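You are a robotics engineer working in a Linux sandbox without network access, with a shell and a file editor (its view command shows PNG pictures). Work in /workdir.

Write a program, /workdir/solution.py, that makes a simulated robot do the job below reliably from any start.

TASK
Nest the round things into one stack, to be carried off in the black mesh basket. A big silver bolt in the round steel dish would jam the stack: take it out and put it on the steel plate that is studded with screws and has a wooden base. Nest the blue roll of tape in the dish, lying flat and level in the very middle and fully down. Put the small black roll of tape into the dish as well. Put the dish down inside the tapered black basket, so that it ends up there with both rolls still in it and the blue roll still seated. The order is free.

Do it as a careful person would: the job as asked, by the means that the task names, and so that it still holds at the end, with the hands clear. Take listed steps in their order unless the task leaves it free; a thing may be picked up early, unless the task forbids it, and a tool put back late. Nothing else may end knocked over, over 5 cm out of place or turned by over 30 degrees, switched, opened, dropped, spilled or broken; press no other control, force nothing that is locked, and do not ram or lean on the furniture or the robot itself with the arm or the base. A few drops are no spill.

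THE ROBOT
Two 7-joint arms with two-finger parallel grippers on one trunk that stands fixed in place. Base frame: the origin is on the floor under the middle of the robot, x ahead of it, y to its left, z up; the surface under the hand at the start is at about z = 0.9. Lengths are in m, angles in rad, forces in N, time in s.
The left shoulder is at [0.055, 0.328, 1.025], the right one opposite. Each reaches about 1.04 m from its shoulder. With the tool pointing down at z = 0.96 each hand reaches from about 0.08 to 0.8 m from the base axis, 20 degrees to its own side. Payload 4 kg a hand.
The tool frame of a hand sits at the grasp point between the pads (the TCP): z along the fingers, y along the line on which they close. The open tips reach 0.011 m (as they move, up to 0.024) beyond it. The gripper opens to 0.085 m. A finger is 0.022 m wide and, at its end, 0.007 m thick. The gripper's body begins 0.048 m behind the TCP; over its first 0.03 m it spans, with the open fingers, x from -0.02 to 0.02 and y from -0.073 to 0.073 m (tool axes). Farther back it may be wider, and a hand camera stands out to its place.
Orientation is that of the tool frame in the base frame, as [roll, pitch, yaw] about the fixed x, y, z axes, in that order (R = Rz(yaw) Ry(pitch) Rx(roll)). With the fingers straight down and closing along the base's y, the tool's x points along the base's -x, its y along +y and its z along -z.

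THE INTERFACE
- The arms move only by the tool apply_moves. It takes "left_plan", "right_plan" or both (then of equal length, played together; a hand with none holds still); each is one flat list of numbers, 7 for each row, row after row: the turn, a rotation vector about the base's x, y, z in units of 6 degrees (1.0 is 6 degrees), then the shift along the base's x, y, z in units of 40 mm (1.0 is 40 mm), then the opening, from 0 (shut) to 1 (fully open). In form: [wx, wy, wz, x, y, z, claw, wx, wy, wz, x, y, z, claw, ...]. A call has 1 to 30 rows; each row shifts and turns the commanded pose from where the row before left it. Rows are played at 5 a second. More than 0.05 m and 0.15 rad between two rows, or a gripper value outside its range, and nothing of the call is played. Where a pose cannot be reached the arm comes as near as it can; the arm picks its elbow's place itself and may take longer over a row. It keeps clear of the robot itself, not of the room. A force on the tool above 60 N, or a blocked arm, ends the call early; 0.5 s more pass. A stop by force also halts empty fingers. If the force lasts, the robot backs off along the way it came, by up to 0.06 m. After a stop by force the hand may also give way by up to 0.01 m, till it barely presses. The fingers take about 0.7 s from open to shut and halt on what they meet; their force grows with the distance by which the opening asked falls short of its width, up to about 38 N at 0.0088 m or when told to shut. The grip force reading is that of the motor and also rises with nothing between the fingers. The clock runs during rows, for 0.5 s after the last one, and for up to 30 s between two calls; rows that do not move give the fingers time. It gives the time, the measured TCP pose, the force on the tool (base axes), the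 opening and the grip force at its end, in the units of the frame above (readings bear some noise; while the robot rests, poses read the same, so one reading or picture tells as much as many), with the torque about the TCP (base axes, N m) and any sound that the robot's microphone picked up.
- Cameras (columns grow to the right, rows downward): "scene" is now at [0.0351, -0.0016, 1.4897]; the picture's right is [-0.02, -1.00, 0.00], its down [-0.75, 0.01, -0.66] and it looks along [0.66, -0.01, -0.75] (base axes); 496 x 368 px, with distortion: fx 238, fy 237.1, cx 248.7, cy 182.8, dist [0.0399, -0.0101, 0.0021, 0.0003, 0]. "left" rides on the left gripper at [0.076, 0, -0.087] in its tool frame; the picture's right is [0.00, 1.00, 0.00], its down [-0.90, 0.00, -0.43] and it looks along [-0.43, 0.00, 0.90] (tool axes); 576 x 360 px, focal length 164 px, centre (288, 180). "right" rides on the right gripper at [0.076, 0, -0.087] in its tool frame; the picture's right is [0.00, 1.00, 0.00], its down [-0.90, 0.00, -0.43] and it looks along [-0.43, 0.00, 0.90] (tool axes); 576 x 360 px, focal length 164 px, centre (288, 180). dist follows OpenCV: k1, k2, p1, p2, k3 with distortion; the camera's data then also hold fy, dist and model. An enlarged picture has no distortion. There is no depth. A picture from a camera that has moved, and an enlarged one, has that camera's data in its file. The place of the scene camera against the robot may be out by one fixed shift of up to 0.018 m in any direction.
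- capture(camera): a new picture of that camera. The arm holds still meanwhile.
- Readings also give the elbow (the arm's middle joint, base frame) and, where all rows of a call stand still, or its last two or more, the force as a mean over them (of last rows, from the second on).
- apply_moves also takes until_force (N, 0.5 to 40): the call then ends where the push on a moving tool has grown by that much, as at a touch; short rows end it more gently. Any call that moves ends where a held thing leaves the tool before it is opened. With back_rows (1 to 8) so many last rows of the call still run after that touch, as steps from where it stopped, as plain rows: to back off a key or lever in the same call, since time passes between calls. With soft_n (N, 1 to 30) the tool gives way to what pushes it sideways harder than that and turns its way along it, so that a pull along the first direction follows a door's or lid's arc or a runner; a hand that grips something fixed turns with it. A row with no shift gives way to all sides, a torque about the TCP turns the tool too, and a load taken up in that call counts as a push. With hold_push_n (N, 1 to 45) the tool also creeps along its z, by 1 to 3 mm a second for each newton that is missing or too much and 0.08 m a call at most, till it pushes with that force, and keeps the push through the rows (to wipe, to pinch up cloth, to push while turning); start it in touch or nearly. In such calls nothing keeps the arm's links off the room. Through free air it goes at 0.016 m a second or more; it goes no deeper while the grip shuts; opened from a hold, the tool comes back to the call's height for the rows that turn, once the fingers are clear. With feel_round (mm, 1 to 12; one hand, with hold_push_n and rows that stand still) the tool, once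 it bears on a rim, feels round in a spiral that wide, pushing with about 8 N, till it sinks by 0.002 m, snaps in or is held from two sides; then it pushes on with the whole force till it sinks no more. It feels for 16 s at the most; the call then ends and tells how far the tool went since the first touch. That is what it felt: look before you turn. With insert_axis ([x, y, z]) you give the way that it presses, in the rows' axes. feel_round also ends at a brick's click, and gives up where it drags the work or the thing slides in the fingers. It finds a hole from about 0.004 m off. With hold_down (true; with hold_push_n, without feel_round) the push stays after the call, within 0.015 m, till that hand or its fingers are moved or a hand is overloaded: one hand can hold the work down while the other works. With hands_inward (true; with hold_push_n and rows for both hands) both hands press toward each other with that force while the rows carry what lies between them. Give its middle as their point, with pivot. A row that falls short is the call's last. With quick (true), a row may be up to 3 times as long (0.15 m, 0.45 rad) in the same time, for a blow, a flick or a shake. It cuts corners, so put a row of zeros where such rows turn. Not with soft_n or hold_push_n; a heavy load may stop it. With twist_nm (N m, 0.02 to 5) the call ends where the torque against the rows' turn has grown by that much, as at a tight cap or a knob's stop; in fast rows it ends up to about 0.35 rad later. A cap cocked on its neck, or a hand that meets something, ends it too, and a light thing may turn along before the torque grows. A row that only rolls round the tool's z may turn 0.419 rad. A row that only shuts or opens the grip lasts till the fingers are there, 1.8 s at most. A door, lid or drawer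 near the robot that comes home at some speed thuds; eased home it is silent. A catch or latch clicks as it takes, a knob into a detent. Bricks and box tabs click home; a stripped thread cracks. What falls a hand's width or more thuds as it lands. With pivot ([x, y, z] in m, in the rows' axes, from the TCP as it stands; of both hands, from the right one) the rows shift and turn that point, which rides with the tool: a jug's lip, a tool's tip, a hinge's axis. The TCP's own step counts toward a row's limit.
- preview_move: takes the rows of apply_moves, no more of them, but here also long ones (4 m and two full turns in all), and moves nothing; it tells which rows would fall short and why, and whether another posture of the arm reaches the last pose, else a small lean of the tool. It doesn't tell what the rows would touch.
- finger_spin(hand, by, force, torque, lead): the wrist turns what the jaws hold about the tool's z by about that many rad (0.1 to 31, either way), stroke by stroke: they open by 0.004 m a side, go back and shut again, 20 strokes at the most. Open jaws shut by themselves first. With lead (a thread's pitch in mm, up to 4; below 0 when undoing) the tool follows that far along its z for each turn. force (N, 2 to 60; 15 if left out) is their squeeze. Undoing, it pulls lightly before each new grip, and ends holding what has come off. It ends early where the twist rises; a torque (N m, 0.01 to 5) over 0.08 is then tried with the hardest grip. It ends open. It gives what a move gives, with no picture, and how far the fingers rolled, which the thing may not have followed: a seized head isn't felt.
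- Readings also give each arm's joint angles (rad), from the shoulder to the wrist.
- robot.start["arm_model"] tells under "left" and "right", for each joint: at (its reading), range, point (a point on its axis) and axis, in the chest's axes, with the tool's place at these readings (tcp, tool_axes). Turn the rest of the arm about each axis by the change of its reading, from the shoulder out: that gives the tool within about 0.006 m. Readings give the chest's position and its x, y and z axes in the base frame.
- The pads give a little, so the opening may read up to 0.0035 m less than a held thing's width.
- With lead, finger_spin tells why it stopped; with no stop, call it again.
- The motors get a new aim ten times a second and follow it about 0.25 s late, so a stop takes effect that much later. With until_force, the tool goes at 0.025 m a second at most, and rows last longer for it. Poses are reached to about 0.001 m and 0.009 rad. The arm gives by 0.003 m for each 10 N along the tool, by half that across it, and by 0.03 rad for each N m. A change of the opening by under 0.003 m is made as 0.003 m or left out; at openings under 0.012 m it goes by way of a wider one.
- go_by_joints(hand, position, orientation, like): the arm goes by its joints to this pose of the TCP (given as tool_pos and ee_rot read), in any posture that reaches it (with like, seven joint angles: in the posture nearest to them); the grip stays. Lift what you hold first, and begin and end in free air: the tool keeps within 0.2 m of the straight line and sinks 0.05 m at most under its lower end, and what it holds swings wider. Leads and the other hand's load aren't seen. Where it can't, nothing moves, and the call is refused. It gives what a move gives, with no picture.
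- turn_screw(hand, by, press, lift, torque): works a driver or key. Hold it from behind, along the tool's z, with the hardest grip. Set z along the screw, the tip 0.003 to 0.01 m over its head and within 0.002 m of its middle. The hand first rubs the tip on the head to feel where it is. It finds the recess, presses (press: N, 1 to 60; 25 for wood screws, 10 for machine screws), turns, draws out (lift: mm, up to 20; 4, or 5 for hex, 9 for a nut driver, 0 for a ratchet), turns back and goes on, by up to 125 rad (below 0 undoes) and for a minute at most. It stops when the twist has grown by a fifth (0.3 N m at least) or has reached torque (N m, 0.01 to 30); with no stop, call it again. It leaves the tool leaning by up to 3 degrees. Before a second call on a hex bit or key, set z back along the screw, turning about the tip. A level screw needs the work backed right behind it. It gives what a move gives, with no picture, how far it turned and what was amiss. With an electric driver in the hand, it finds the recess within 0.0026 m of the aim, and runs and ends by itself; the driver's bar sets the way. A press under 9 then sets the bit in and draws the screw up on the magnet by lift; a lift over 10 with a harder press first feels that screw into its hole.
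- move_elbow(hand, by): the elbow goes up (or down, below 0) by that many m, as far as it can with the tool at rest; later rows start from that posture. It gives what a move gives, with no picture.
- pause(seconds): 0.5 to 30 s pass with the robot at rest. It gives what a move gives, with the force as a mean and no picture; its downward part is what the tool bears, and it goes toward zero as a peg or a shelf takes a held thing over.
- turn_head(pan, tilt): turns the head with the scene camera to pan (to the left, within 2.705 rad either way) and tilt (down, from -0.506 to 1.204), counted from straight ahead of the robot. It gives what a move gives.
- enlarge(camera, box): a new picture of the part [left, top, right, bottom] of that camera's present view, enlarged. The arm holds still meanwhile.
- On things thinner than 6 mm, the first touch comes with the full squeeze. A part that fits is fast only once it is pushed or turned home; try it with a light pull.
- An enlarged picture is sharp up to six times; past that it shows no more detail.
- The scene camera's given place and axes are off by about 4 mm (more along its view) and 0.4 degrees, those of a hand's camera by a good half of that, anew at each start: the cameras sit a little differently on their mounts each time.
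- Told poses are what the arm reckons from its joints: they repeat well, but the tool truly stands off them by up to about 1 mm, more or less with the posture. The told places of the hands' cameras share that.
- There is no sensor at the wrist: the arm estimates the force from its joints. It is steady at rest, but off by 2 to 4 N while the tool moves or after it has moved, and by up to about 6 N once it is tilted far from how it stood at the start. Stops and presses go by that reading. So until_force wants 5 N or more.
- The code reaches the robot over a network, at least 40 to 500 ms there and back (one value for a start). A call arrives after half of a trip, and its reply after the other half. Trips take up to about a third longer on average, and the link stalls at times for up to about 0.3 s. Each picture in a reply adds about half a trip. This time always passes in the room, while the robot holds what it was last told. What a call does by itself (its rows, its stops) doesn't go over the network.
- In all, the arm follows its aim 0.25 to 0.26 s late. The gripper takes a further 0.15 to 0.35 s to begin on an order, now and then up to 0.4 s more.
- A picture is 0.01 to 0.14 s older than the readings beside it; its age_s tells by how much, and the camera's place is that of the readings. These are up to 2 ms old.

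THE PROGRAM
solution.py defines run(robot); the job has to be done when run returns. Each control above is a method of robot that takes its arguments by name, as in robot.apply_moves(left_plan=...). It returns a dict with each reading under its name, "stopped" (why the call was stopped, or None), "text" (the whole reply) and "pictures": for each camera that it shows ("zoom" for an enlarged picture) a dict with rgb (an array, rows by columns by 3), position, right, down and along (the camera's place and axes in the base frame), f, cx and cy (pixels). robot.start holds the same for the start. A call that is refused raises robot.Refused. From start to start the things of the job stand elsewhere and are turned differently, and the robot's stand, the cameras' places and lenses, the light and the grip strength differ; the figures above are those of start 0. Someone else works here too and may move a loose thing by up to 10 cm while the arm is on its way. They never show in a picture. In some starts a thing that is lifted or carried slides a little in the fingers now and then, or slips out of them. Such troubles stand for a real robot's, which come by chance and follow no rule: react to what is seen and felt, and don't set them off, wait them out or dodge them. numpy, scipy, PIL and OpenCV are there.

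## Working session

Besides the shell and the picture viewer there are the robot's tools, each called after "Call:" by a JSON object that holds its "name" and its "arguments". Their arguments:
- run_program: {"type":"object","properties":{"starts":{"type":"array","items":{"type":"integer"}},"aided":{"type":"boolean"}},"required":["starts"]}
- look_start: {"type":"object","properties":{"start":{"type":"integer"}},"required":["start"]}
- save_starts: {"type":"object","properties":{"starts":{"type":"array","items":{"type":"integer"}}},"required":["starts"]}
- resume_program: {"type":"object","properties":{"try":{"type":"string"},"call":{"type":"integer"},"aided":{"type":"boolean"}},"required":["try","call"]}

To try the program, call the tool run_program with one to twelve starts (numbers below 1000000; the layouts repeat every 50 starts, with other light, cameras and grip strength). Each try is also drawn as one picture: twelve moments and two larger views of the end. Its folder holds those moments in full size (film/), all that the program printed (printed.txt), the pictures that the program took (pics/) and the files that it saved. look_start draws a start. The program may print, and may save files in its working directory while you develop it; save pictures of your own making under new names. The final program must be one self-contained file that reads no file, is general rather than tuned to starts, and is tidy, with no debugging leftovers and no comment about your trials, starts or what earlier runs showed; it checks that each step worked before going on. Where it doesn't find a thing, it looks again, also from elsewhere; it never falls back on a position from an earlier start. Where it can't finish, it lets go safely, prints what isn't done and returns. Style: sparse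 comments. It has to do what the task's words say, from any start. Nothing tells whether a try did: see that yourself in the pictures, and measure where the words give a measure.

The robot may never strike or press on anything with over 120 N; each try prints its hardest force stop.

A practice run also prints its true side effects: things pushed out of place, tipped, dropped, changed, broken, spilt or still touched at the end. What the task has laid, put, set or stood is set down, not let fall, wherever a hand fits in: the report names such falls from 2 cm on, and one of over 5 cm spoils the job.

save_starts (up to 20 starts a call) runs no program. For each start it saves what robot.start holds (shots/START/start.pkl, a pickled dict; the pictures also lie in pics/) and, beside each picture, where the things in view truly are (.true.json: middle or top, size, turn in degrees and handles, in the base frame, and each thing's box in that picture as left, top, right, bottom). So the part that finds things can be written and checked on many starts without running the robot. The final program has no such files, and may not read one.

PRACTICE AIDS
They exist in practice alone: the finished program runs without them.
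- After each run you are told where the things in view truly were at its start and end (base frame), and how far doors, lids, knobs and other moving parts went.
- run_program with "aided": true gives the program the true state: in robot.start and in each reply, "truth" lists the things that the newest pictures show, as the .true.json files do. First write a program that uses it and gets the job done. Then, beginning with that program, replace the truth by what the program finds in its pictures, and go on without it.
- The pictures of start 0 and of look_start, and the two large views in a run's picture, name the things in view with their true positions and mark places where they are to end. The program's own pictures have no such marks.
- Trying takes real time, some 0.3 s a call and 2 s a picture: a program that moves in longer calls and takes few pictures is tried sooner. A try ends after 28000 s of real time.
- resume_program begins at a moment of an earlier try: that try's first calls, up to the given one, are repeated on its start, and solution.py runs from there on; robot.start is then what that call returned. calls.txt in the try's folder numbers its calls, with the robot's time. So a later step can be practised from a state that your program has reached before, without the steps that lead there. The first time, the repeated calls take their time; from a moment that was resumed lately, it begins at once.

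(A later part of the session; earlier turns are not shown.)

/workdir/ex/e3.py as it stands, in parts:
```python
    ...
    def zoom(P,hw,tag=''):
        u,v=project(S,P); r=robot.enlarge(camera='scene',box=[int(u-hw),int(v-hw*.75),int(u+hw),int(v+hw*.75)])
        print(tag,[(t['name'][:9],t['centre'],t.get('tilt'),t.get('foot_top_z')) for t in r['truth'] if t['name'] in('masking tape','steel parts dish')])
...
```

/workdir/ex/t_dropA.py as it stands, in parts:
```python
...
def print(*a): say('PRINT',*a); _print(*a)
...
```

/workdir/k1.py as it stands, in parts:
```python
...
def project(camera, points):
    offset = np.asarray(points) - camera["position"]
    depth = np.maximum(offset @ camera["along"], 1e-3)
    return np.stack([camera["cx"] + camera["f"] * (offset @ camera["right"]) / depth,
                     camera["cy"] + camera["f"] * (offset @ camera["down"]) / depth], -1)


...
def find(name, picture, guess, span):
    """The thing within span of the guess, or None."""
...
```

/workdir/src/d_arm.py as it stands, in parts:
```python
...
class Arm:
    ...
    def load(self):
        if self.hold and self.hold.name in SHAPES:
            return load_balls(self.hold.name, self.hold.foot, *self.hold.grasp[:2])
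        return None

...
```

```bash
cd /workdir; sed -n 1,330p src/e_job.py
```

```text
# ---------------------------------------------------------------- the job

CENTRED, WITHIN_DISH = 0.0012, 0.012
ATTEMPTS = 10


class Job:
    def __init__(self, robot):
        self.link = Link(robot)
        self.left, self.right = self.arms = Arm(self.link, "left"), Arm(self.link, "right")
        self.at, self.facing = {}, {}
        self.bumps = []
        self.missed = {name: [] for name in NAMES}
        self.scene, self.scene_shift = None, np.zeros(3)

    # Seeing

    def note(self, name, sighting, slack):
        """Takes the thing to lie on what is under it, unless it is seen higher than that by more than slack."""
        height = self.support(name, sighting.foot)
        aloft = sighting.facing is None and sighting.foot[2] > height + slack
        self.at[name] = sighting.foot if aloft else at_height(sighting.foot, height)
        self.facing[name] = sighting.facing

    def support(self, name, place):
        """The height of what lies under the named thing at this place."""
        if name in ("basket", "plate"):
            return TABLE
        if name != "dish" and "dish" in self.at and apart(place, self.at["dish"]) < 0.05:
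            return self.at["dish"][2] + DISH_FLOOR
        if self.in_basket(place):
            return BASKET_FLOOR
        return PLATE_TOP if self.on_plate(place) else TABLE

    def in_basket(self, place):
        return apart(place, self.at["basket"]) < BASKET_FOOT

    def bolt_in_dish(self):
        return "bolt" not in self.at or apart(self.at["bolt"], self.at["dish"]) < SHAPES["dish"].radius

    def on_plate(self, place, margin=0.0):
        return "plate" in self.at and beyond(place, self.at["plate"], self.facing["plate"], PLATE).max() < -margin

    def spot(self, arm, name, guess, span):
        """Looks for a thing with a hand's camera, enlarged on the span round the guess."""
        return find(name, arm.look(outline(name, guess, span)), guess, span + 0.03)

    def spot_near(self, arm, name, guess):
        if name != "bolt":
            return self.spot(arm, name, guess, 0.13)
        # The thread shows only in strong enlargements.
        for place in guess + grid([0, 0.09, -0.09], [0, 0.09, -0.09], [0]):
            sighting = self.spot(arm, name, at_height(place, self.support(name, place)), 0.04)
            if sighting:
                return sighting
        return None

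    def see(self, arm, name, span=0.03):
        """Looks at a thing where it should be, then farther round; gives how far its place was off."""
        guess = self.at[name]
        sighting = self.spot(arm, name, guess, span)
        if sighting is None and name != "bolt":
            sighting = self.spot_near(arm, name, guess)
        if sighting is None:
            self.missed[name].append(guess)
            raise Trouble(f"the {NAMES[name]} is not in the {arm.side} hand's view")
        self.note(name, sighting, 0.007)
        return self.at[name] - guess

    def survey(self, name, views=SCENE_VIEWS):
        """Looks for a thing with the head's camera while the arms stand aside."""
        for arm in self.arms:
            self.park(arm)
        for pan, areas in views:
            if abs(np.subtract(self.link.readings["head pan, tilt"], [pan, HEAD_TILT])).max() > 0.02:
                self.link.call("turn_head", pan=pan, tilt=HEAD_TILT)
                self.scene = None
            if name == "basket" or self.scene is None:
                self.scene = shifted(self.link.enlarge("scene"), self.scene_shift)
            sightings = []
            for x, y, span in areas[name == "plate"]:
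                middle, picture = np.array([x, y, TABLE]), self.scene
                if name != "basket":
                    pixels = project(self.scene, circle(middle, span * 1.25, 16))
                    picture = shifted(self.link.enlarge("scene", pixels), self.scene_shift)
                sightings.append(find(name, picture, middle, span))
            sightings = [s for s in sightings if s and all(apart(s.foot, place) > 0.03 for place in self.missed[name])]
            if sightings:
                return max(sightings, key=lambda s: s.quality)
        return None

    def scout(self, name, places):
        """Looks for a thing with a hand's camera from above these places."""
        for place in places:
            arm = self.left if place[1] > self.at["basket"][1] + 0.15 else self.right
            if self.in_basket(place):
                self.look_into_basket()
            elif not self.hover(arm, place):
                continue
            sighting = self.spot_near(arm, name, at_height(place, self.support(name, place)))
            if sighting:
                return sighting
        return None

    def hover(self, arm, place):
        """Brings a hand's camera over the place, if there is a way."""
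        self.make_way(arm)
        self.back_out(arm)
        azimuth = bearing(place - arm.chain.shoulder)
        height = BASKET_TOP + 0.06 if apart(place, self.at["basket"]) < 0.27 else TABLE + 0.19
        position = at_height(place - heading(azimuth) * 0.07, height)
        endings = [[within_reach(arm.chain, position, tool_axes(azimuth, tilt))] for tilt in (0.0, 0.3, 0.6)]
        found = best_route(arm.chain, arm.joints, endings, [0.0, 0.3, 0.6], self.at["basket"], arm.balls, 0.006, 30)
        if found:
            arm.go(found[1])
        return found is not None

    def locate(self, name):
        """Finds a thing anew, from wherever it can be seen."""
        self.locate_basket()
        last = [self.at[name]] if name in self.at else []
        if name == "bolt":
            sighting = self.scout(name, last + list(np.linspace(self.at["dish"], self.at["plate"], 3)))
        else:
            inside = last and self.in_basket(last[0]) and self.scout(name, last)
            sighting = inside or self.survey(name, SCENE_VIEWS[:1])
            sighting = sighting or self.scout(name, last + [self.at["basket"], self.at["basket"] + [0.18, 0, 0]])
            sighting = sighting or self.survey(name, SCENE_VIEWS[1:])
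            sighting = sighting or self.scout(name, [place for place in SCOUTING if not self.in_basket(place)])
        if sighting is None:
            self.missed[name].clear()
            raise Trouble(f"the {NAMES[name]} is nowhere to be seen")
        self.note(name, sighting, 0.012)

    def locate_closely(self, name):
        self.locate(name)
        if self.in_basket(self.at[name]):
            self.look_into_basket()
            for thing in dict.fromkeys(["dish", name]):
                self.see(self.right, thing)

    def locate_basket(self):
        """Keeps the basket's place as the hand's camera gave it, unless it has clearly changed."""
        sighting = self.survey("basket")
        if sighting is None:
            self.missed["basket"].clear()
            raise Trouble("the basket is nowhere to be seen")
        ray = sighting.foot - self.scene["position"]
        foot = sighting.foot + ray * (TABLE - sighting.foot[2]) / ray[2]
        if apart(foot, self.at.setdefault("basket", foot)) > 0.012:
            self.shift_basket(foot - self.at["basket"])
        return foot

    def shift_basket(self, shift):
        for name in [name for name, place in self.at.items() if self.in_basket(place)]:
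            self.at[name] = self.at[name] + shift

    def look_into_basket(self):
        def inside():
            chain, basket = self.right.chain, self.at["basket"]
            return within_reach(chain, basket + UP * 0.1, tool_axes(bearing(basket - chain.shoulder)))

        self.over_basket(inside)

    def over_basket(self, goal):
        """Brings the right hand over the basket as it stands now; gives the way down to the pose goal()."""
        arm = self.right
        self.make_way(arm)
        for _ in range(4):
            descent = basket_descent(arm.chain, self.at["basket"], arm.balls, *goal())
            self.travel(arm, descent, 1)
            before = self.at["basket"]
            shift = self.see(arm, "basket")
            if np.linalg.norm(shift) > 0.005:
                self.at["basket"] = before
                self.shift_basket(shift)
            if np.linalg.norm(shift) < 0.03:
                return basket_descent(arm.chain, self.at["basket"], arm.balls, *goal())
        raise Trouble("the basket does not stay put")

    # Getting about

    def blocks(self, *but):
        blocks = [Block(self.at[name], heading(0), np.zeros(2), shape.radius, self.at[name][2] + shape.height)
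                  for name, shape in SHAPES.items() if name in self.at and name not in but]
        if "plate" not in but:
            blocks.append(Block(self.at["plate"], self.facing["plate"], PLATE_BASE - 0.008, 0.0, PLATE_TOP))
        return blocks

    def travel(self, arm, ending, count):
        """Goes round the basket to the first poses of the ending."""
        arm.way_out = []
        if near_pose(arm.pose, ending[0], 0.03, 0.2):
            return arm.go(ending[:count], 0.02)
        for tries, need in ((8, 0.006), (60, 0.006), (300, 0.003), (100, -0.01)):
            found = best_route(arm.chain, arm.joints, [ending], [0], self.at["basket"], arm.balls, need, tries)
            if found and (found[2] > 0.02 or tries > 8):
                return arm.go(found[1][:3 + count])
        raise Trouble(f"there is no way for the {arm.side} arm")

    def back_out(self, arm):
        position, axes = arm.pose
        if apart(position, self.at["basket"]) < BASKET_MOUTH:
            arm.way_out = basket_descent(arm.chain, self.at["basket"], arm.balls, position, axes)[-2::-1]
        elif position[2] < TABLE + 0.09:
            arm.way_out.insert(0, within_reach(arm.chain, position + UP * 0.04 - axes[:, 2] * 0.03, axes))
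        poses, arm.way_out = arm.way_out, []
        if poses:
            arm.go(poses, 0.018)

    def park(self, arm):
        home = home_joints(arm.chain)
        if abs(arm.joints - home).max() > 0.5:
            self.back_out(arm)
            self.travel(arm, [home_pose(arm.chain)], 1)
        if abs(arm.joints - home).max() > 0.5:
            arm.take_posture(home)

    def make_way(self, arm):
        self.park(self.right if arm is self.left else self.left)

    def plan(self, arm, grasps, name):
        """A grasp for the named thing, or a set-down on it."""
        but = {name, "dish"} if name == "bolt" and self.bolt_in_dish() else {name}
        if self.on_plate(self.at[name]):
            but.add("plate")
        grasps = [shunning(grasp, self.bumps) for grasp in grasps]
        return plan_grasp(arm.chain, arm.joints, grasps, self.at["basket"], self.blocks(*but), arm.load)

    def stand_off(self, arm, plan):
        if plan is None:
            raise Trouble(f"the {arm.side} arm can't get there")
        self.make_way(arm)
        arm.way_out = []
        arm.go(plan.route[:4])
        arm.way_out = [plan.route[2]]

    def lift(self, arm, grasp):
        arm.go(approach(arm.chain, grasp, self.at["basket"])[1::-1], 0.012)

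    # Taking and setting down

    def take(self, arm, name, grasps):
        """Picks up a thing with one of grasps(), looking twice on the way in."""
        for _ in range(5):
            facing = self.facing[name]
            plan = self.plan(arm, grasps(), name)
            if plan:
                arm.jaws(plan.grasp.opening)
            self.stand_off(arm, plan)
            shift = self.see(arm, name)
            if np.linalg.norm(shift) > 0.012 or (facing is not None and abs(facing @ self.facing[name]) < 0.99):
                continue
            over, axes = plan.route[4]
            arm.settle((over + shift, axes))
            more = self.see(arm, name, 0.012)
            if np.linalg.norm(more) > 0.012:
                arm.go([plan.route[3]], 0.015)
                continue
            grasp = plan.grasp._replace(position=plan.grasp.position + shift + more)
            if np.linalg.norm(more) > 0.002:
                arm.settle((over + shift + more, axes))
            self.pinch(arm, name, grasp)
            self.lift(arm, grasp)
            return self.check_hold(arm)
        raise Trouble(f"the {NAMES[name]} does not stay put")

    def pinch(self, arm, name, grasp):
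        if arm.feel([grasp[:2]]) > 0.004:
            self.bumps.append(finger_tips(grasp))
            raise Trouble(f"the fingers met something on the way to the {NAMES[name]}")
        arm.jaws(0.0)
        arm.hold = Hold(name, grasp, self.at[name])
        if not arm.grips():
            arm.release(grasp.opening)
            raise Trouble(f"the fingers missed the {NAMES[name]}")

    def check_hold(self, arm):
        if not arm.grips():
            raise Trouble(f"the {NAMES[arm.hold.name]} is not in the fingers")

    def set_down(self, arm, plan, opening):
        """From the plan's stand-off on. A bolt that hangs head down is pushed flat, if need be sideways."""
        name, (position, axes) = arm.hold.name, plan.grasp[:2]
        self.check_hold(arm)
        for aside in (0, 0.035, -0.035) if name == "bolt" else (0,):
            goal = position + at_height(axes[:, 0] * aside, -0.002)
            if arm.feel([plan.route[4]] * (aside == 0) + [(goal, axes)], 25) < 0.02:
                break
        else:
            raise Trouble(f"something is under the {NAMES[name]}")
        self.at[name] = arm.hold.foot_at(goal + UP * 0.002, axes)
        arm.release(opening)
        self.lift(arm, plan.grasp._replace(position=goal))

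    def set_aside(self, arm, reach=0.7):
        """Sets the held thing down on bare table, within reach of the right shoulder."""
        hold = arm.hold
        self.back_out(arm)
        spots, room = free_spots(self.scene, hold.name, hold.foot)
        too_far = np.maximum(np.linalg.norm((spots - self.right.chain.shoulder)[:, :2], axis=1) - reach, 0)
        crowded = np.maximum(0.035 - room, 0) + np.maximum(0.24 - np.linalg.norm(spots - self.at["basket"], axis=1), 0)
        prices = np.linalg.norm(spots - hold.foot, axis=1) + 20 * (crowded + too_far)
        prices[(room < 0.01) | (arm is self.left) & (spots[:, 1] < self.at["basket"][1])] = np.inf
        options = []
        for _ in range(5):
            best = prices.argmin()
            if np.isfinite(prices[best]):
                options += [hold.standing(spots[best], a, 3 * prices[best]) for a in np.radians(np.arange(0, 360, 10))]
            prices[np.linalg.norm(spots - spots[best], axis=1) < 0.06] = np.inf
        plan = self.plan(arm, options, hold.name)
        self.stand_off(arm, plan)
        self.set_down(arm, plan, hold.grasp.opening)

    # The steps

    def get_ready(self):
        for arm in self.arms:
            if abs(arm.joints - home_joints(arm.chain)).max() > 0.5 and "basket" not in self.at:
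                position, axes = arm.pose
                arm.go([(at_height(home_pose(arm.chain)[0] * [0.85, 0.8, 1], max(position[2], TABLE + 0.25)), axes)])
                arm.take_posture(home_joints(arm.chain))
            arm.calibrate()
        self.locate_basket()
        self.look_into_basket()
        near = self.at["basket"]
        error = near - self.locate_basket()
        if np.linalg.norm(error) > 0.045:
            raise Trouble("the basket has been moved")
        self.scene_shift += error
```

```bash
cd /workdir; sed -n 330,640p src/e_job.py
```

```text
        self.scene_shift += error
        self.at["basket"] = near

    def move_bolt(self):
        arm = self.left
        self.locate("plate")
        if self.bolt_in_dish():
            self.locate("dish")
        if "bolt" in self.at:
            self.locate("bolt")
        else:
            self.at["bolt"], self.facing["bolt"] = self.at["dish"] + UP * DISH_FLOOR, heading(np.pi / 2)
        if self.on_plate(self.at["bolt"], 0.01):
            return
        if self.on_plate(self.at["bolt"], -0.05):
            self.see(arm, "plate")
        self.take(arm, "bolt", lambda: bolt_grasps(self.at["bolt"], self.facing["bolt"]))
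        for _ in range(4):
            angle = bearing(self.facing["plate"]) - bearing(self.facing["bolt"])
            options = [arm.hold.standing(at_height(self.at["plate"], PLATE_TOP), angle + flip) for flip in (0, np.pi)]
            plan, lane = self.plan(arm, options, "plate"), self.facing["plate"]
            self.stand_off(arm, plan)
            if np.linalg.norm(self.see(arm, "plate")) < 0.004 and abs(lane @ self.facing["plate"]) > 0.997:
                break
        else:
            raise Trouble("the plate does not stay put")
        self.set_down(arm, plan, arm.hold.grasp.width + 0.011)
        self.see(arm, "bolt", 0.015)
        if not self.on_plate(self.at["bolt"]):
            raise Trouble("the bolt is not on the plate")

    def move_dish(self):
        arm = self.right
        self.locate_closely("dish")
        if self.in_basket(self.at["dish"]):
            return
        if not self.plan(arm, dish_grasps(self.at["dish"]), "dish"):
            self.fetch("dish", 0.74)
        self.take(arm, "dish", lambda: dish_grasps(self.at["dish"]))
        hold = arm.hold
        side = np.sign((hold.foot - hold.grasp.position) @ hold.grasp.axes[:, 1])
        azimuth = bearing(self.at["basket"] - arm.chain.shoulder) + side * np.radians(60)
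        out = heading(azimuth)

        def resting():
            middle = self.at["basket"] - heading(azimuth - side * np.radians(15)) * 0.021
            position = at_height(middle + out * 0.0725, BASKET_FLOOR + hold.grasp.position[2] - hold.foot[2])
            leaning = tool_axes(azimuth, np.radians(12), side * np.pi / 2)
            return position, within_reach(arm.chain, position + UP * 0.03, leaning)[1]

        # The dish goes in aslant; it meets the floor with one edge and levels out as the hand sinks.
        descent = self.over_basket(lambda: (resting()[0] - out * 0.017 + UP * 0.055, resting()[1]))
        position, axes = resting()
        arm.go(descent, 0.015)
        self.check_hold(arm)
        if arm.feel([(position - out * 0.004 + UP * 0.022, axes), (position - UP * 0.008, axes)], 30) > 0.035:
            raise Trouble("the dish did not come down in the basket")
        self.at["dish"] = at_height(position - out * 0.065, BASKET_FLOOR)
        arm.release(0.026)
        arm.go([(position + UP * 0.04 - out * 0.012, axes)] + descent[-2::-1], 0.015)
        self.look_into_basket()
        self.see(arm, "dish")
        if not self.in_basket(self.at["dish"]):
            raise Trouble("the dish is not in the basket")

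    def nest_grasps(self, name, foot):
        """Pinches, tilts and grasps for a roll that lies level at this place in the basket, best first."""
        rated = []
        for pinch in NESTING[name]:
            for tilt in np.radians(np.arange(3, 22, 3)):
                grasps = [g._replace(opening=g.width + 0.008) for g in roll_grasps(name, foot, [pinch], [tilt])]
                for price, grasp in rank_grasps(self.right.chain, grasps, self.at["basket"], [], -0.002)[:1]:
                    off_middle = (foot - self.at["dish"]) @ grasp.axes[:, 1]
                    rated.append((price + 60 * off_middle * np.sign(pinch.offset), pinch, tilt, grasp))
        if not rated:
            raise Trouble(f"there is no room for the hand at the {NAMES[name]}'s place in the basket")
        return [item[1:] for item in sorted(rated, key=lambda item: item[0])]

    def bring_roll(self, name):
        """Ends with the roll in the right hand, just above its place in the dish."""
        arm = self.right
        ways = self.nest_grasps(name, self.at["dish"] + UP * DISH_FLOOR)
        pinch, tilt, aim = ways[0]

        def grasps():
            return roll_grasps(name, self.at[name], [pinch], [tilt])

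        plan = self.plan(arm, grasps(), name)
        if plan is None or plan.price > -0.9:
            self.fetch(name, 0.655 + WRIST_TO_TCP * np.sin(tilt))
            for pinch, tilt, aim in ways:
                if self.plan(arm, grasps(), name):
                    break
        self.take(arm, name, grasps)
        angle = bearing(aim.axes[:, 1]) - bearing(arm.hold.grasp.axes[:, 1])
        descent = self.over_basket(lambda: arm.hold.standing(self.at["dish"] + UP * (DISH_FLOOR + 0.04), angle)[:2])
        arm.go(descent, 0.015)
        self.check_hold(arm)

    def reach_in(self, pose):
        """Brings the empty right hand to a pose deep in the basket."""
        arm = self.right
        if near_pose(arm.pose, pose, 0.08, 0.5):
            arm.go([pose], 0.012)
        else:
            self.back_out(arm)
            arm.go(self.over_basket(lambda: pose), 0.015)

    def nudge_blue(self, extra):
        """Pushes the blue roll toward the dish's middle from inside its hole; gives how far it ends short."""
        arm, foot = self.right, self.at["blue"]
        goal = at_height(self.at["dish"], foot[2])
        rated = rank_grasps(arm.chain, list(nudges(foot, goal, arm.pose[1])), self.at["basket"], [], -0.002)
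        if not rated:
            raise Trouble("there is no room for the hand at the blue roll")
        end, way = rated[0][1], unit(goal - foot)
        arm.jaws(end.opening)
        self.reach_in((end.position - way * 0.012 + UP * 0.035, end.axes))
        shift = self.see(arm, "blue", 0.012)
        start = end.position + shift - way * (apart(foot, goal) + 0.004)
        arm.settle((start + UP * 0.02, end.axes))
        if arm.feel([(start, end.axes)], 8) > 0.004:
            raise Trouble("the fingers missed the blue roll's hole")
        arm.go([(end.position + shift + way * extra, end.axes)], 0.002)
        arm.go([(start, end.axes), (start - way * 0.008 + UP * 0.04, end.axes)], 0.008)
        self.see(arm, "blue", 0.012)
        self.see(arm, "dish", 0.012)
        return (self.at["dish"] - self.at["blue"])[:2] @ way[:2]

    def retake(self, name):
        """Takes hold of a roll that lies amiss in the basket and lifts it a little."""
        arm = self.right
        pinch, _, grasp = self.nest_grasps(name, self.at[name])[0]
        above = (grasp.position + UP * 0.045, grasp.axes)
        arm.jaws(pinch.opening if name == "black" else grasp.opening)
        self.reach_in(above)
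        shift = self.see(arm, name, 0.015)
        arm.settle((above[0] + shift, grasp.axes))
        self.pinch(arm, name, grasp._replace(position=grasp.position + shift))
        arm.go([(grasp.position + shift + UP * 0.007, grasp.axes)], 0.008)

    def fetch(self, name, reach):
        """Brings a round thing from afar to where the right hand can take it from above."""
        def grasps():
            if name == "dish":
                return dish_grasps(self.at[name])
            return roll_grasps(name, self.at[name], FETCHING[name], np.radians(np.arange(9, 67, 3)))

        plans = [(self.plan(arm, grasps(), name), arm) for arm in self.arms]
        plans = [(plan.price, arm) for plan, arm in plans if plan]
        if not plans:
            raise Trouble(f"the {NAMES[name]} is out of reach")
        arm = min(plans, key=lambda item: item[0])[1]
        self.take(arm, name, grasps)
        self.set_aside(arm, reach)

    def bring_over(self, target):
        """Centres the held roll over the target, going by where the camera sees it in the hand."""
        arm = self.right
        position, axes = arm.pose
        sighting = self.spot(arm, arm.hold.name, arm.hold.foot_at(position, axes), 0.015)
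        if sighting is None:
            raise Trouble(f"the {NAMES[arm.hold.name]} can't be made out in the hand")
        arm.hold = arm.hold._replace(grasp=arm.hold.grasp._replace(position=position, axes=axes), foot=sighting.foot)
        if apart(target, sighting.foot) > 0.0006:
            arm.settle((position + at_height(target - sighting.foot, 0), axes))

    def lower_roll(self, by):
        arm = self.right
        position, axes = arm.pose
        if arm.feel([(position - UP * by, axes)], 9) > 0.012:
            raise Trouble(f"the {NAMES[arm.hold.name]} did not go down into the dish")

    def leave_roll(self, play):
        arm, name = self.right, self.right.hold.name
        arm.release(arm.gap + play)
        position, axes = arm.pose
        self.at[name] = self.at["dish"] + UP * DISH_FLOOR
        arm.go([(position + UP * 0.045, axes)], 0.008)
        self.see(arm, name, 0.015)
        self.see(arm, "dish", 0.012)

    def seated(self, name, within=WITHIN_DISH):
        if name not in self.at:
            return False
        floor = self.at["dish"] + UP * DISH_FLOOR
        return apart(self.at[name], floor) < within and self.at[name][2] < floor[2] + 0.005

    def nest_blue(self):
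        arm = self.right
        self.locate_closely("blue")
        if not self.seated("blue"):
            if self.in_basket(self.at["blue"]):
                self.retake("blue")
            else:
                self.bring_roll("blue")
                self.bring_over(self.at["dish"])
                self.lower_roll(arm.hold.foot[2] - self.at["dish"][2] - DISH_FLOOR - 0.008)
            self.see(arm, "dish", 0.012)
            self.bring_over(self.at["dish"])
            self.lower_roll(arm.hold.foot[2] - self.at["dish"][2] - DISH_FLOOR + 0.002)
            # There is next to no room between the outer finger and the dish's wall.
            self.leave_roll(0.0035)
        extra = 0.0
        for _ in range(4):
            if self.seated("blue", CENTRED) or not self.seated("blue"):
                break
            extra += 0.6 * np.clip(self.nudge_blue(extra), -0.003, 0.003)
        if not self.seated("blue", 2 * CENTRED):
            raise Trouble("the blue roll is not in the middle of the dish")

    def nest_black(self):
        self.locate_closely("black")
        if not self.seated("black"):
            if self.in_basket(self.at["black"]):
                self.retake("black")
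            else:
                self.bring_roll("black")
            self.see(self.right, "blue", 0.012)
            self.bring_over(self.at["blue"])
            # The fingers don't fit into the blue roll's hole, so they stop just above it.
            self.lower_roll(self.right.tip_height - self.at["dish"][2] - DISH_FLOOR - SHAPES["blue"].height - 0.0015)
            self.leave_roll(0.009)
        self.see(self.right, "blue", 0.012)
        if not self.seated("black"):
            raise Trouble("the black roll does not lie on the dish's floor")

    # The whole

    def empty_hand(self, arm):
        if arm.hold:
            self.link.call("pause", seconds=1)
            if arm.gap > EMPTY:
                return self.set_aside(arm)
            self.at[arm.hold.name] = at_height(arm.hold.foot_at(*arm.pose), TABLE)
            arm.release(arm.hold.grasp.width + 0.012)

    def let_go(self, arm):
        """Lowers what is still held until it bears on something."""
        if arm.hold:
            position, axes = arm.pose
            arm.feel([(at_height(position, min(position[2], TABLE + 0.02)), axes)], 9)
            arm.release(min(arm.gap + 0.02, FULL_OPEN))

    def insist(self, step):
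        for _ in range(ATTEMPTS):
            try:
                for arm in self.arms:
                    self.empty_hand(arm)
                step()
                return True
            except Trouble as trouble:
                print(f"Setback: {trouble}")
        return False

    def work(self):
        if not self.insist(self.get_ready):
            return
        self.insist(self.move_bolt)
        if self.bolt_in_dish() or not self.insist(self.move_dish):
            return
        self.insist(self.nest_blue)
        if self.seated("blue") and self.insist(self.nest_black):
            self.insist(self.move_bolt)

    def stand_back(self):
        for action, arm in product((self.empty_hand, self.let_go, self.park), self.arms):
            try:
                if "basket" in self.at:
                    action(arm)
            except Trouble as trouble:
                print(f"Setback: {trouble}")

    def lacks(self):
        goals = {"the bolt is not on the steel plate": "bolt" in self.at and self.on_plate(self.at["bolt"]),
                 "the dish is not in the basket": "dish" in self.at and self.in_basket(self.at["dish"]),
                 "the blue roll is not seated in the middle of the dish": self.seated("blue", 2 * CENTRED),
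                 "the black roll is not in the dish": self.seated("black")}
        return [words for words, met in goals.items() if not met]

    def do(self):
        try:
            self.work()
        finally:
            self.stand_back()
            print("\n".join(f"Not done: {words}" for words in self.lacks()) or "Done.")


def run(robot):
    Job(robot).do()
```

```bash
cd /workdir; for s in 40 42 48; do echo == $s; ls runs/032_start$s; ls runs/032_start$s/pics | wc -l; cat runs/032_start$s/printed.txt | head -20; done; cat mk.sh; cat lg.py; cat mont.py; ls ex
```

```text
== 40
calls.txt
film
film.png
pics
printed.txt
solution.py
372
Setback: the left arm was stopped: stopped in row 11 (left hand): the held thing left the tool; the commanded pose is now the measured one
Setback: the bolt is not in the left hand's view
Setback: the bolt is not in the left hand's view
Setback: the left arm can't get there
Setback: the bolt is not in the left hand's view
Setback: the bolt is not in the left hand's view
Setback: the left arm can't get there
Setback: the bolt is not in the left hand's view
Setback: the bolt is not in the left hand's view
Setback: the left arm can't get there
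Setback: the bolt is not in the left hand's view
Setback: the bolt is not in the left hand's view
Setback: the bolt is not in the left hand's view
Setback: the bolt is not in the left hand's view
Setback: the bolt is not in the left hand's view
Setback: the bolt is not in the left hand's view
Setback: the bolt is not in the left hand's view
Setback: the bolt is not in the left hand's view
Setback: the bolt is not in the left hand's view
Setback: the bolt is not in the left hand's view
== 42
calls.txt
film
film.png
pics
printed.txt
solution.py
720
Setback: the left arm was stopped: stopped in row 6 (left hand): the held thing left the tool; the commanded pose is now the measured one
Setback: the left arm was stopped: stopped in row 11 (left hand): the held thing left the tool; the commanded pose is now the measured one
Setback: the bolt is nowhere to be seen
Setback: the bolt is nowhere to be seen
Setback: the bolt is nowhere to be seen
Setback: the bolt is nowhere to be seen
Setback: the bolt is nowhere to be seen
Setback: the bolt is nowhere to be seen
Setback: the bolt is nowhere to be seen
Setback: the bolt is nowhere to be seen
Not done: the bolt is not on the steel plate
Not done: the dish is not in the basket
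Not done: the blue roll is not seated in the middle of the dish
Not done: the black roll is not in the dish
== 48
calls.txt
film
film.png
pics
printed.txt
solution.py
134
Setback: the right arm was stopped: stopped in row 27 (right hand): the held thing left the tool; the commanded pose is now the measured one
Done.
cat src/a_base.py src/b_plan.py src/c_cam.py > k1.py
cat src/a_base.py src/b_plan.py src/c_cam.py src/d_arm.py src/e_job.py > solution.py
case "$1" in
 truth) echo "USE_TRUTH=True" >> solution.py; cat ex/dev.py >> solution.py;;
 dev) echo "USE_TRUTH=False" >> solution.py; cat ex/dev.py >> solution.py;;
 final) ;;
 *) cat $1 >> solution.py;;
esac
python3 -m py_compile solution.py
import pickle,sys,cv2,numpy as np
from mont import mont
def load(run): return pickle.load(open(f'runs/{run}/log.pkl','rb'))
if __name__=='__main__':
    out,cols,scale=sys.argv[1],int(sys.argv[2]),float(sys.argv[3]); ims=[];lab=[]
    for a in sys.argv[4:]:
        run,idx=a.split(':'); L=load(run)
        for i in idx.split(','):
            e=L[int(i)]; ims.append(e['pic']['rgb'][...,::-1]); lab.append(f"{run[4:]} {i} {e['name']}")
    mont(ims,cols,out,scale,lab)
import sys,cv2,numpy as np
def mont(files,cols,out,scale=1.0,labels=None):
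    ims=[cv2.imread(f) if isinstance(f,str) else f for f in files]
    h=max(i.shape[0] for i in ims); w=max(i.shape[1] for i in ims)
    rows=(len(ims)+cols-1)//cols
    M=np.zeros((rows*h,cols*w,3),np.uint8)
    for k,i in enumerate(ims):
        i=i.copy()
        if labels: cv2.putText(i,str(labels[k]),(3,14),0,0.5,(0,255,0),1)
        M[k//cols*h:k//cols*h+i.shape[0],k%cols*w:k%cols*w+i.shape[1]]=i
    if scale!=1: M=cv2.resize(M,None,fx=scale,fy=scale,interpolation=cv2.INTER_CUBIC if scale>1 else cv2.INTER_AREA)
    cv2.imwrite(out,M)
if __name__=='__main__':
    fs=sys.argv[4:]
    mont(fs,int(sys.argv[2]),sys.argv[1],float(sys.argv[3]),[f.split('/')[-1][:-4] if 'shots' not in f else f.split('/')[1] for f in fs])
dev.py
drop_hook.py
e1.py
e2.py
e3.py
e_job_v1.py
job_truth.py
kin.py
lib0.py
r1.py
t_blind.py
t_dropA.py
t_dropB.py
t_force.py
```

```bash
cd /workdir; head -120 runs/032_start42/calls.txt | cut -c1-150
```

```text
1 2.2 s apply_moves
2 10.0 s go_by_joints
3 10.1 s enlarge
4 12.5 s apply_moves
5 21.3 s go_by_joints
6 21.4 s enlarge
7 22.9 s turn_head
8 23.1 s enlarge
9 28.7 s apply_moves
10 28.9 s enlarge
11 34.7 s apply_moves
12 34.9 s enlarge
13 35.3 s enlarge
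14 35.8 s enlarge
15 36.2 s enlarge
16 36.6 s enlarge
17 37.0 s enlarge
18 39.9 s apply_moves
19 45.4 s apply_moves
20 45.5 s enlarge
21 48.5 s apply_moves
22 50.1 s apply_moves
23 50.3 s enlarge
24 53.4 s apply_moves
25 55.1 s apply_moves
26 56.9 s apply_moves
27 58.5 s pause
28 60.6 s apply_moves
29 64.9 s apply_moves
30 69.2 s apply_moves
31 69.3 s enlarge
32 69.8 s enlarge
33 70.2 s enlarge
34 70.6 s enlarge
35 71.0 s enlarge
36 71.4 s enlarge
37 76.8 s apply_moves
38 77.0 s enlarge
39 79.0 s apply_moves
40 82.7 s apply_moves
41 82.9 s enlarge
42 85.8 s apply_moves
43 87.5 s apply_moves
44 87.6 s enlarge
45 90.5 s apply_moves
46 92.4 s apply_moves
47 95.0 s apply_moves
48 96.7 s pause
49 98.8 s apply_moves
50 101.2 s apply_moves
51 106.5 s apply_moves
52 106.7 s enlarge
53 107.1 s enlarge
54 107.5 s enlarge
55 108.0 s enlarge
56 108.3 s enlarge
57 108.7 s enlarge
58 114.2 s apply_moves
59 114.4 s enlarge
60 114.8 s enlarge
61 115.3 s enlarge
62 115.7 s enlarge
63 116.2 s enlarge
64 116.6 s enlarge
65 117.0 s enlarge
66 117.4 s enlarge
67 117.8 s enlarge
68 120.5 s apply_moves
69 120.7 s enlarge
70 121.1 s enlarge
71 121.6 s enlarge
72 122.1 s enlarge
73 122.5 s enlarge
74 122.9 s enlarge
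75 123.3 s enlarge
76 123.8 s enlarge
77 124.2 s enlarge
78 127.6 s apply_moves
79 127.8 s enlarge
80 128.2 s enlarge
81 128.6 s enlarge
82 129.1 s enlarge
83 129.4 s enlarge
84 129.8 s enlarge
85 130.2 s enlarge
86 130.6 s enlarge
87 131.1 s enlarge
88 134.5 s apply_moves
89 134.6 s enlarge
90 135.1 s enlarge
91 135.6 s enlarge
92 136.1 s enlarge
93 136.4 s enlarge
94 136.9 s enlarge
95 137.3 s enlarge
96 137.7 s enlarge
97 138.2 s enlarge
98 142.8 s apply_moves
99 142.9 s enlarge
100 143.4 s enlarge
101 143.8 s enlarge
102 144.2 s enlarge
103 144.6 s enlarge
104 145.0 s enlarge
105 150.5 s apply_moves
106 150.6 s enlarge
107 151.1 s enlarge
108 151.6 s enlarge
109 152.0 s enlarge
110 152.4 s enlarge
111 152.9 s enlarge
112 153.3 s enlarge
113 153.7 s enlarge
114 154.2 s enlarge
115 156.8 s apply_moves
116 157.0 s enlarge
117 157.5 s enlarge
118 157.9 s enlarge
119 158.4 s enlarge
120 158.8 s enlarge
```

```bash
cd /workdir; ls runs/032_start42/pics | head -70 | tr '\n' ' '; cat ex/dev.py
```

```text
000_left.json 000_left.png 000_right.json 000_right.png 000_scene.json 000_scene.png 004_zoom.json 004_zoom.png 008_zoom.json 008_zoom.png 010_zoom.json 010_zoom.png 013_zoom.json 013_zoom.png 016_zoom.json 016_zoom.png 017_zoom.json 017_zoom.png 018_zoom.json 018_zoom.png 019_zoom.json 019_zoom.png 020_zoom.json 020_zoom.png 021_zoom.json 021_zoom.png 026_zoom.json 026_zoom.png 029_zoom.json 029_zoom.png 040_zoom.json 040_zoom.png 041_zoom.json 041_zoom.png 042_zoom.json 042_zoom.png 044_zoom.json 044_zoom.png 045_zoom.json 045_zoom.png 046_zoom.json 046_zoom.png 049_zoom.json 049_zoom.png 053_zoom.json 053_zoom.png 056_zoom.json 056_zoom.png 067_zoom.json 067_zoom.png 068_zoom.json 068_zoom.png 069_zoom.json 069_zoom.png 070_zoom.json 070_zoom.png 071_zoom.json 071_zoom.png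 072_zoom.json 072_zoom.png 075_zoom.json 075_zoom.png 076_zoom.json 076_zoom.png 077_zoom.json 077_zoom.png 078_zoom.json 078_zoom.png 079_zoom.json 079_zoom.png 

# ======== development wrapper
import pickle
np.set_printoptions(precision=4,suppress=True,linewidth=200)
TRUE={'bolt':"ten millimetre bolt",'plate':"steel test plate",'blue':"masking tape",'dish':"steel parts dish",'black':"insulating tape",'basket':"waste paper basket"}
TR={}; LOG=[]; OUT=[]; J=[None]
def say(*a): OUT.append(f"{J[0].link.readings['t']:6.1f} "+' '.join(str(x) for x in a))
def _note(r):
    for t in r.get('truth') or []:
        for k,n in TRUE.items():
            if t['name']==n: TR[k]=dict(t,t=r.get('t'))
    for p in (r.get('pictures') or {}).values(): p['truth']={k:TR[k] for k,n in TRUE.items() if any(t['name']==n for t in r.get('truth') or [])}
_call=Link.call
def call(s,control,**a):
    r=_call(s,control,**a); _note(r)
    if r.get('stopped'): say('STOP',r['stopped'][:75],s.readings['left_tool_pos'],s.readings['right_tool_pos'])
    h=[l for l in r['text'].split('\n') if 'heard' in l]
    if h: say(h)
    return r
Link.call=call
_look=Arm.look
def look(s,points): return dict(_look(s,points),hand=(*s.pose,s.gap),side=s.side,held=s.hold and s.hold.name,lens_error=s.lens_error)
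Arm.look=look
HH={'bolt':.009,'plate':.016,'blue':.0125,'black':.0095,'dish':.021,'basket':.145}
_find=find
def find(name,picture,guess,span):
    s=_find(name,picture,guess,span); t=picture['truth'].get(name); H='hand' in picture
    LOG.append(dict(name=name,pic=picture,guess=np.array(guess),span=span-.03*H,held=picture.get('held'),known={k:np.array(v) for k,v in J[0].at.items()},found=s and (s.foot.copy(),s.facing,s.quality),t=J[0].link.readings['t']))
    if s or H: say('find',len(LOG)-1,name,'H' if H else 'S',s and s.foot,s and round(s.quality,2),*(['| err',(s.foot+UP*HH[name]-t['centre']).round(4)*1e3 if s else t['centre'],t['tilt']] if t else []))
    return s
def _trace(cls,name,after=lambda s,r,*a:''):
    f=getattr(cls,name)
    def g(s,*a,**k):
        r=f(s,*a,**k); say(name,after(s,r,*a)); return r
    setattr(cls,name,g)
_trace(Arm,'feel',lambda s,r,*a:f"{s.side} short {r:.4f} F {s.reading('ft_force')} o {s.gap}")
_trace(Job,'pinch',lambda s,r,arm,*a:f"{a[0]} o {arm.gap} {arm.reading('finger_force')}")
_trace(Job,'check_hold',lambda s,r,arm:f"o {arm.gap}")
_trace(Job,'stand_off',lambda s,r,arm,p:f"{arm.side} az {np.degrees(bearing(p.grasp.axes[:,2])):.0f} tilt {np.degrees(np.arccos(min(1,-p.grasp.axes[2,2]))):.0f} o {p.grasp.opening:.3f} price {p.price:.2f}")
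_trace(Job,'nest_grasps',lambda s,r,*n:f"{r[0][0].offset} tilt {np.degrees(r[0][1]):.0f} az {np.degrees(bearing(r[0][2].axes[:,2])):.0f}")
_trace(Job,'nudge_blue',lambda s,r,x:f'extra {x:.4f} short {r:.4f}')
_print=print
def print(*a): say('PRINT',*a); _print(*a)
def run(robot):
    _note(robot.start); J[0]=j=Job(robot)
    try: j.do()
    finally:
        if TR: j.link.call('capture',camera='scene')
        pickle.dump(LOG,open('log.pkl','wb')); open('trace.txt','w').write('\n'.join(OUT)+'\n')
        for l in OUT:
            if 'STOP' in l and 'as was' not in l and 'changed by' not in l: _print(l)
```

View /workdir/runs/032_start42/film.png

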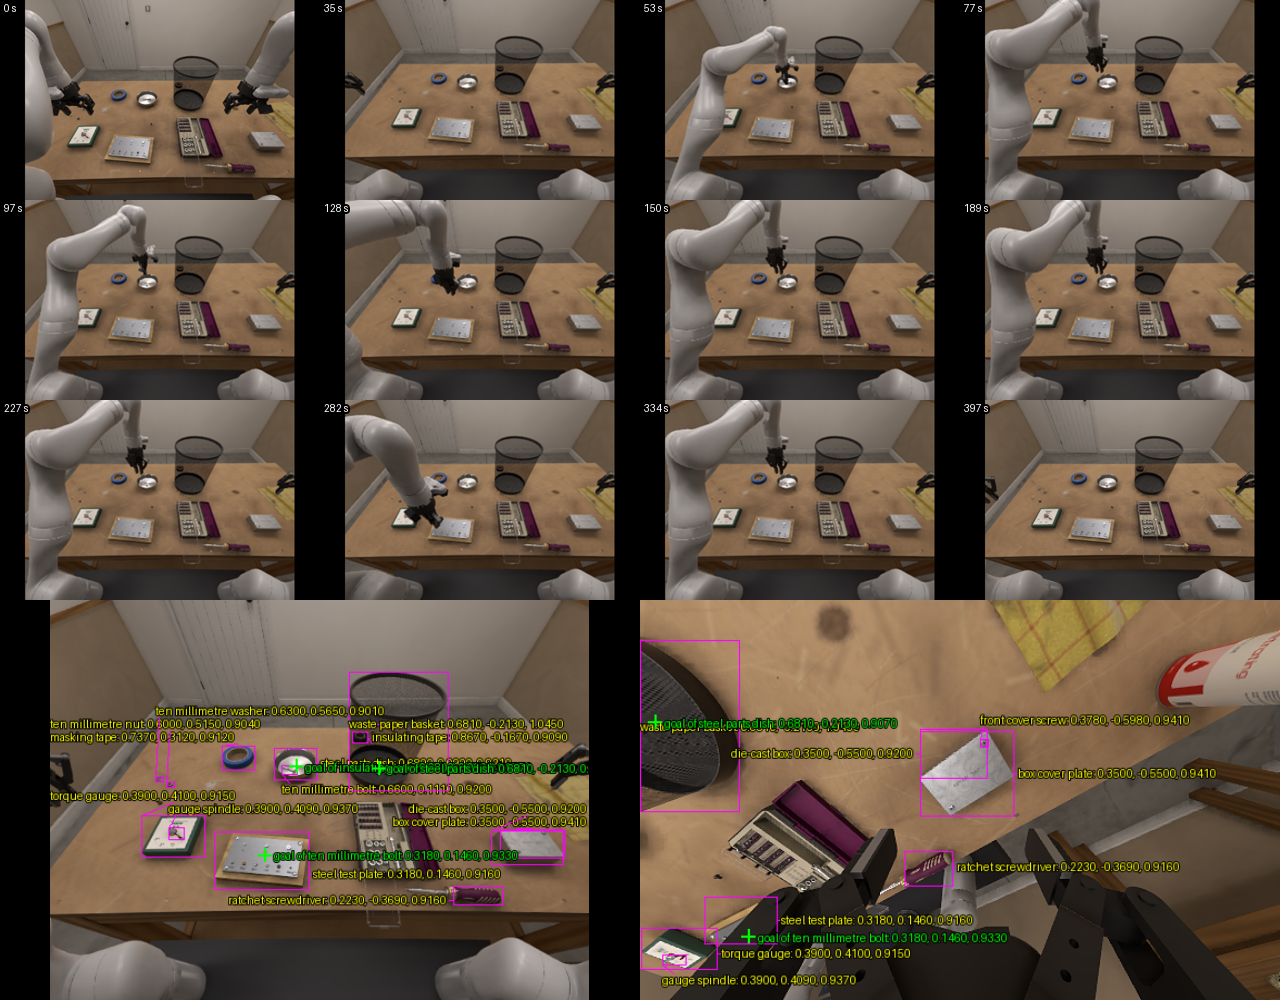

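```bash
cd /workdir; P=runs/032_start42/pics; ls $P/*.png | sed -n 14,44p | xargs -n1 basename | tr '\n' ' '; python3 mont.py v/a.png 3 0.8 $P/026_zoom.png $P/029_zoom.png $P/049_zoom.png $P/053_zoom.png $P/056_zoom.png $(ls $P/*.png | sed -n 32,35p)
```

```text
026_zoom.png 029_zoom.png 040_zoom.png 041_zoom.png 042_zoom.png 044_zoom.png 045_zoom.png 046_zoom.png 049_zoom.png 053_zoom.png 056_zoom.png 067_zoom.png 068_zoom.png 069_zoom.png 070_zoom.png 071_zoom.png 072_zoom.png 075_zoom.png 076_zoom.png 077_zoom.png 078_zoom.png 079_zoom.png 080_zoom.png 081_zoom.png 082_zoom.png 083_zoom.png 086_zoom.png 087_zoom.png 088_zoom.png 089_zoom.png 090_zoom.png 
```

View /workdir/v/a.png

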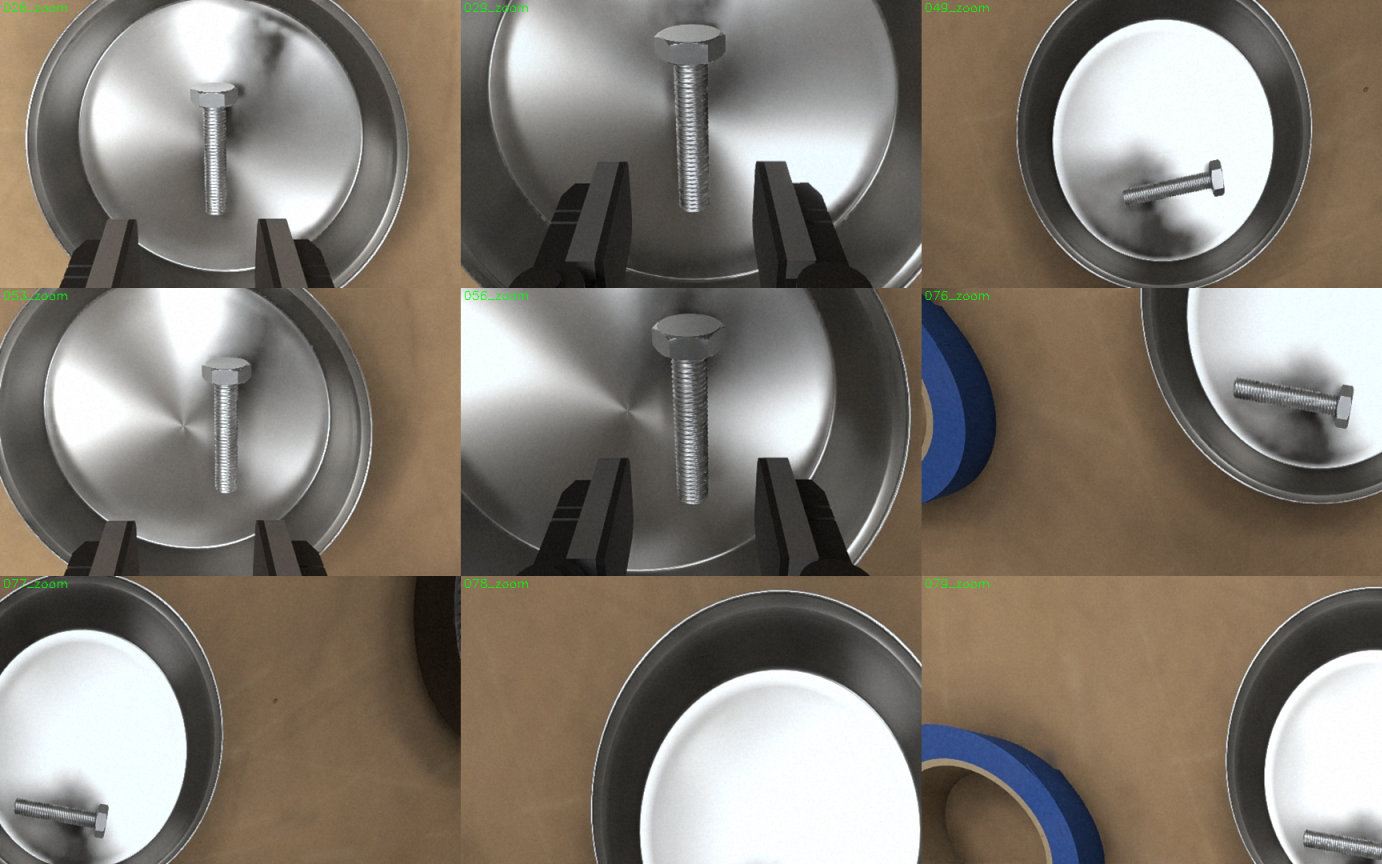

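```bash
cd /workdir; cat runs/032_start42/pics/075_zoom.json; echo; cat > pl.py <<'E'
import json,cv2,numpy as np
def pic(path):
    d=json.load(open(path.replace('.png','.json')))
    p={k:(np.array(v) if isinstance(v,list) else v) for k,v in d.items()}
    p['rgb']=cv2.imread(path)[...,::-1].copy()
    return p
E
cat t13.py | head -40; ls runs/*/log.pkl | wc -l; du -sh runs; df -h /workdir | tail -1
```

```text
{"position": [0.6661, 0.0949, 1.1779], "right": [-0.3547, -0.9349, 0.0027], "down": [-0.8436, 0.3213, 0.4304], "along": [-0.4032, 0.1504, -0.9027], "f": 505.4, "cx": 292.6, "cy": 436.9, "age_s": 0.088}
import pickle,numpy as np,glob,collections
np.set_printoptions(precision=3,suppress=True,linewidth=150)
HH={'bolt':.009,'plate':.016,'blue':.0125,'black':.0095,'dish':.021,'basket':.145}
Q=collections.defaultdict(list); miss=[]
for r in sorted(glob.glob('runs/02[1456789]*')+glob.glob('runs/03*')):
    for i,e in enumerate(pickle.load(open(r+'/log.pkl','rb'))):
        if 'hand' not in e['pic']: continue
        t=e['pic']['truth'].get(e['name']); n=e['name']
        if e['found']:
            err=np.linalg.norm((e['found'][0]-t['centre'])[:2]) if t else 1
            Q[n,err<.02].append((e['found'][2],e['found'][0][2]-e['guess'][2],r[5:],i))
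        elif t and abs(t['centre']-e['guess'])[:2].max()<e['span']+.015: miss.append((r[5:],i,n))
for k,v in sorted(Q.items()):
    q=np.array([x[:2] for x in v]); print(k,len(v),'q',np.sort(q[:,0])[:6],'dz',q[:,1].min().round(3),q[:,1].max().round(3),'' if k[1] else [x[2:] for x in v][:5])
print(miss)
65
4.7G	runs
/dev/vda        252G  6.3G   75G   8% /
```

```bash
cd /workdir; cat > t16.py <<'E'
from k1 import *
import k1
from pl import pic
import glob,sys
np.set_printoptions(precision=4,suppress=True)
P=sorted(glob.glob('runs/032_start42/pics/*zoom.png'))
true=np.array([0.66,0.111,0.914])
ts=k1.thread_share
def t2(p,f,y):
    r=ts(p,f,y); print('     cand',f,round(np.degrees(y)),'thread',round(r,2)); return 9
k1.thread_share=t2
for f in P[24:50]:
    p=pic(f); uv=project(p,true)
    if 60<uv[0]<516 and 40<uv[1]<320 and p['rgb'].shape[1]==576:
        print(f[-12:],uv.round(),round(p['f']), 'px/pitch',round(p['f']*.0015/((true-p['position'])@p['along']),2))
        print('  ',find('bolt',p,true+[0.02,0,0],0.07))
E
python3 t16.py | cut -c1-160 | head -50
```

```text
075_zoom.png [264. 222.] 505 px/pitch 3.12
     cand [0.662  0.1145 0.914 ] 59 thread 0.23
     cand [0.648  0.1603 0.914 ] 26 thread 0.02
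     cand [0.6479 0.1602 0.914 ] 26 thread 0.03
     cand [0.6482 0.1604 0.914 ] 26 thread 0.03
   Sighting(foot=array([0.662 , 0.1145, 0.914 ]), facing=array([0.5155, 0.8569, 0.    ]), quality=np.float32(0.7576492))
076_zoom.png [467. 137.] 603 px/pitch 3.72
     cand [0.6625 0.1145 0.914 ] 60 thread 0.44
     cand [0.6455 0.1582 0.914 ] 29 thread 0.06
     cand [0.6624 0.1144 0.914 ] 60 thread 0.45
     cand [0.6459 0.1585 0.914 ] 28 thread 0.06
   Sighting(foot=array([0.6624, 0.1144, 0.914 ]), facing=array([0.5048, 0.8632, 0.    ]), quality=np.float32(0.7677588))
077_zoom.png [ 79. 297.] 473 px/pitch 2.92
     cand [0.662  0.1143 0.914 ] 60 thread 0.89
     cand [0.6621 0.1142 0.914 ] 59 thread 0.9
   Sighting(foot=array([0.662 , 0.1143, 0.914 ]), facing=array([0.506 , 0.8625, 0.    ]), quality=np.float32(0.7623418))
086_zoom.png [256. 250.] 534 px/pitch 3.13
     cand [0.662  0.1145 0.914 ] 61 thread 0.29
     cand [0.6486 0.1615 0.914 ] 25 thread 0.04
     cand [0.6482 0.1614 0.914 ] 25 thread 0.04
     cand [0.6081 0.0615 0.914 ] 110 thread 0.04
   Sighting(foot=array([0.662 , 0.1145, 0.914 ]), facing=array([0.4904, 0.8715, 0.    ]), quality=np.float32(0.75789046))
087_zoom.png [455. 167.] 629 px/pitch 3.68
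     cand [0.662  0.1145 0.914 ] 59 thread 0.38
     cand [0.6462 0.1598 0.914 ] 26 thread 0.08
     cand [0.6462 0.1599 0.914 ] 26 thread 0.07
     cand [0.6378 0.1549 0.914 ] 35 thread 0.27
   Sighting(foot=array([0.662 , 0.1145, 0.914 ]), facing=array([0.5121, 0.8589, 0.    ]), quality=np.float32(0.7676359))
```

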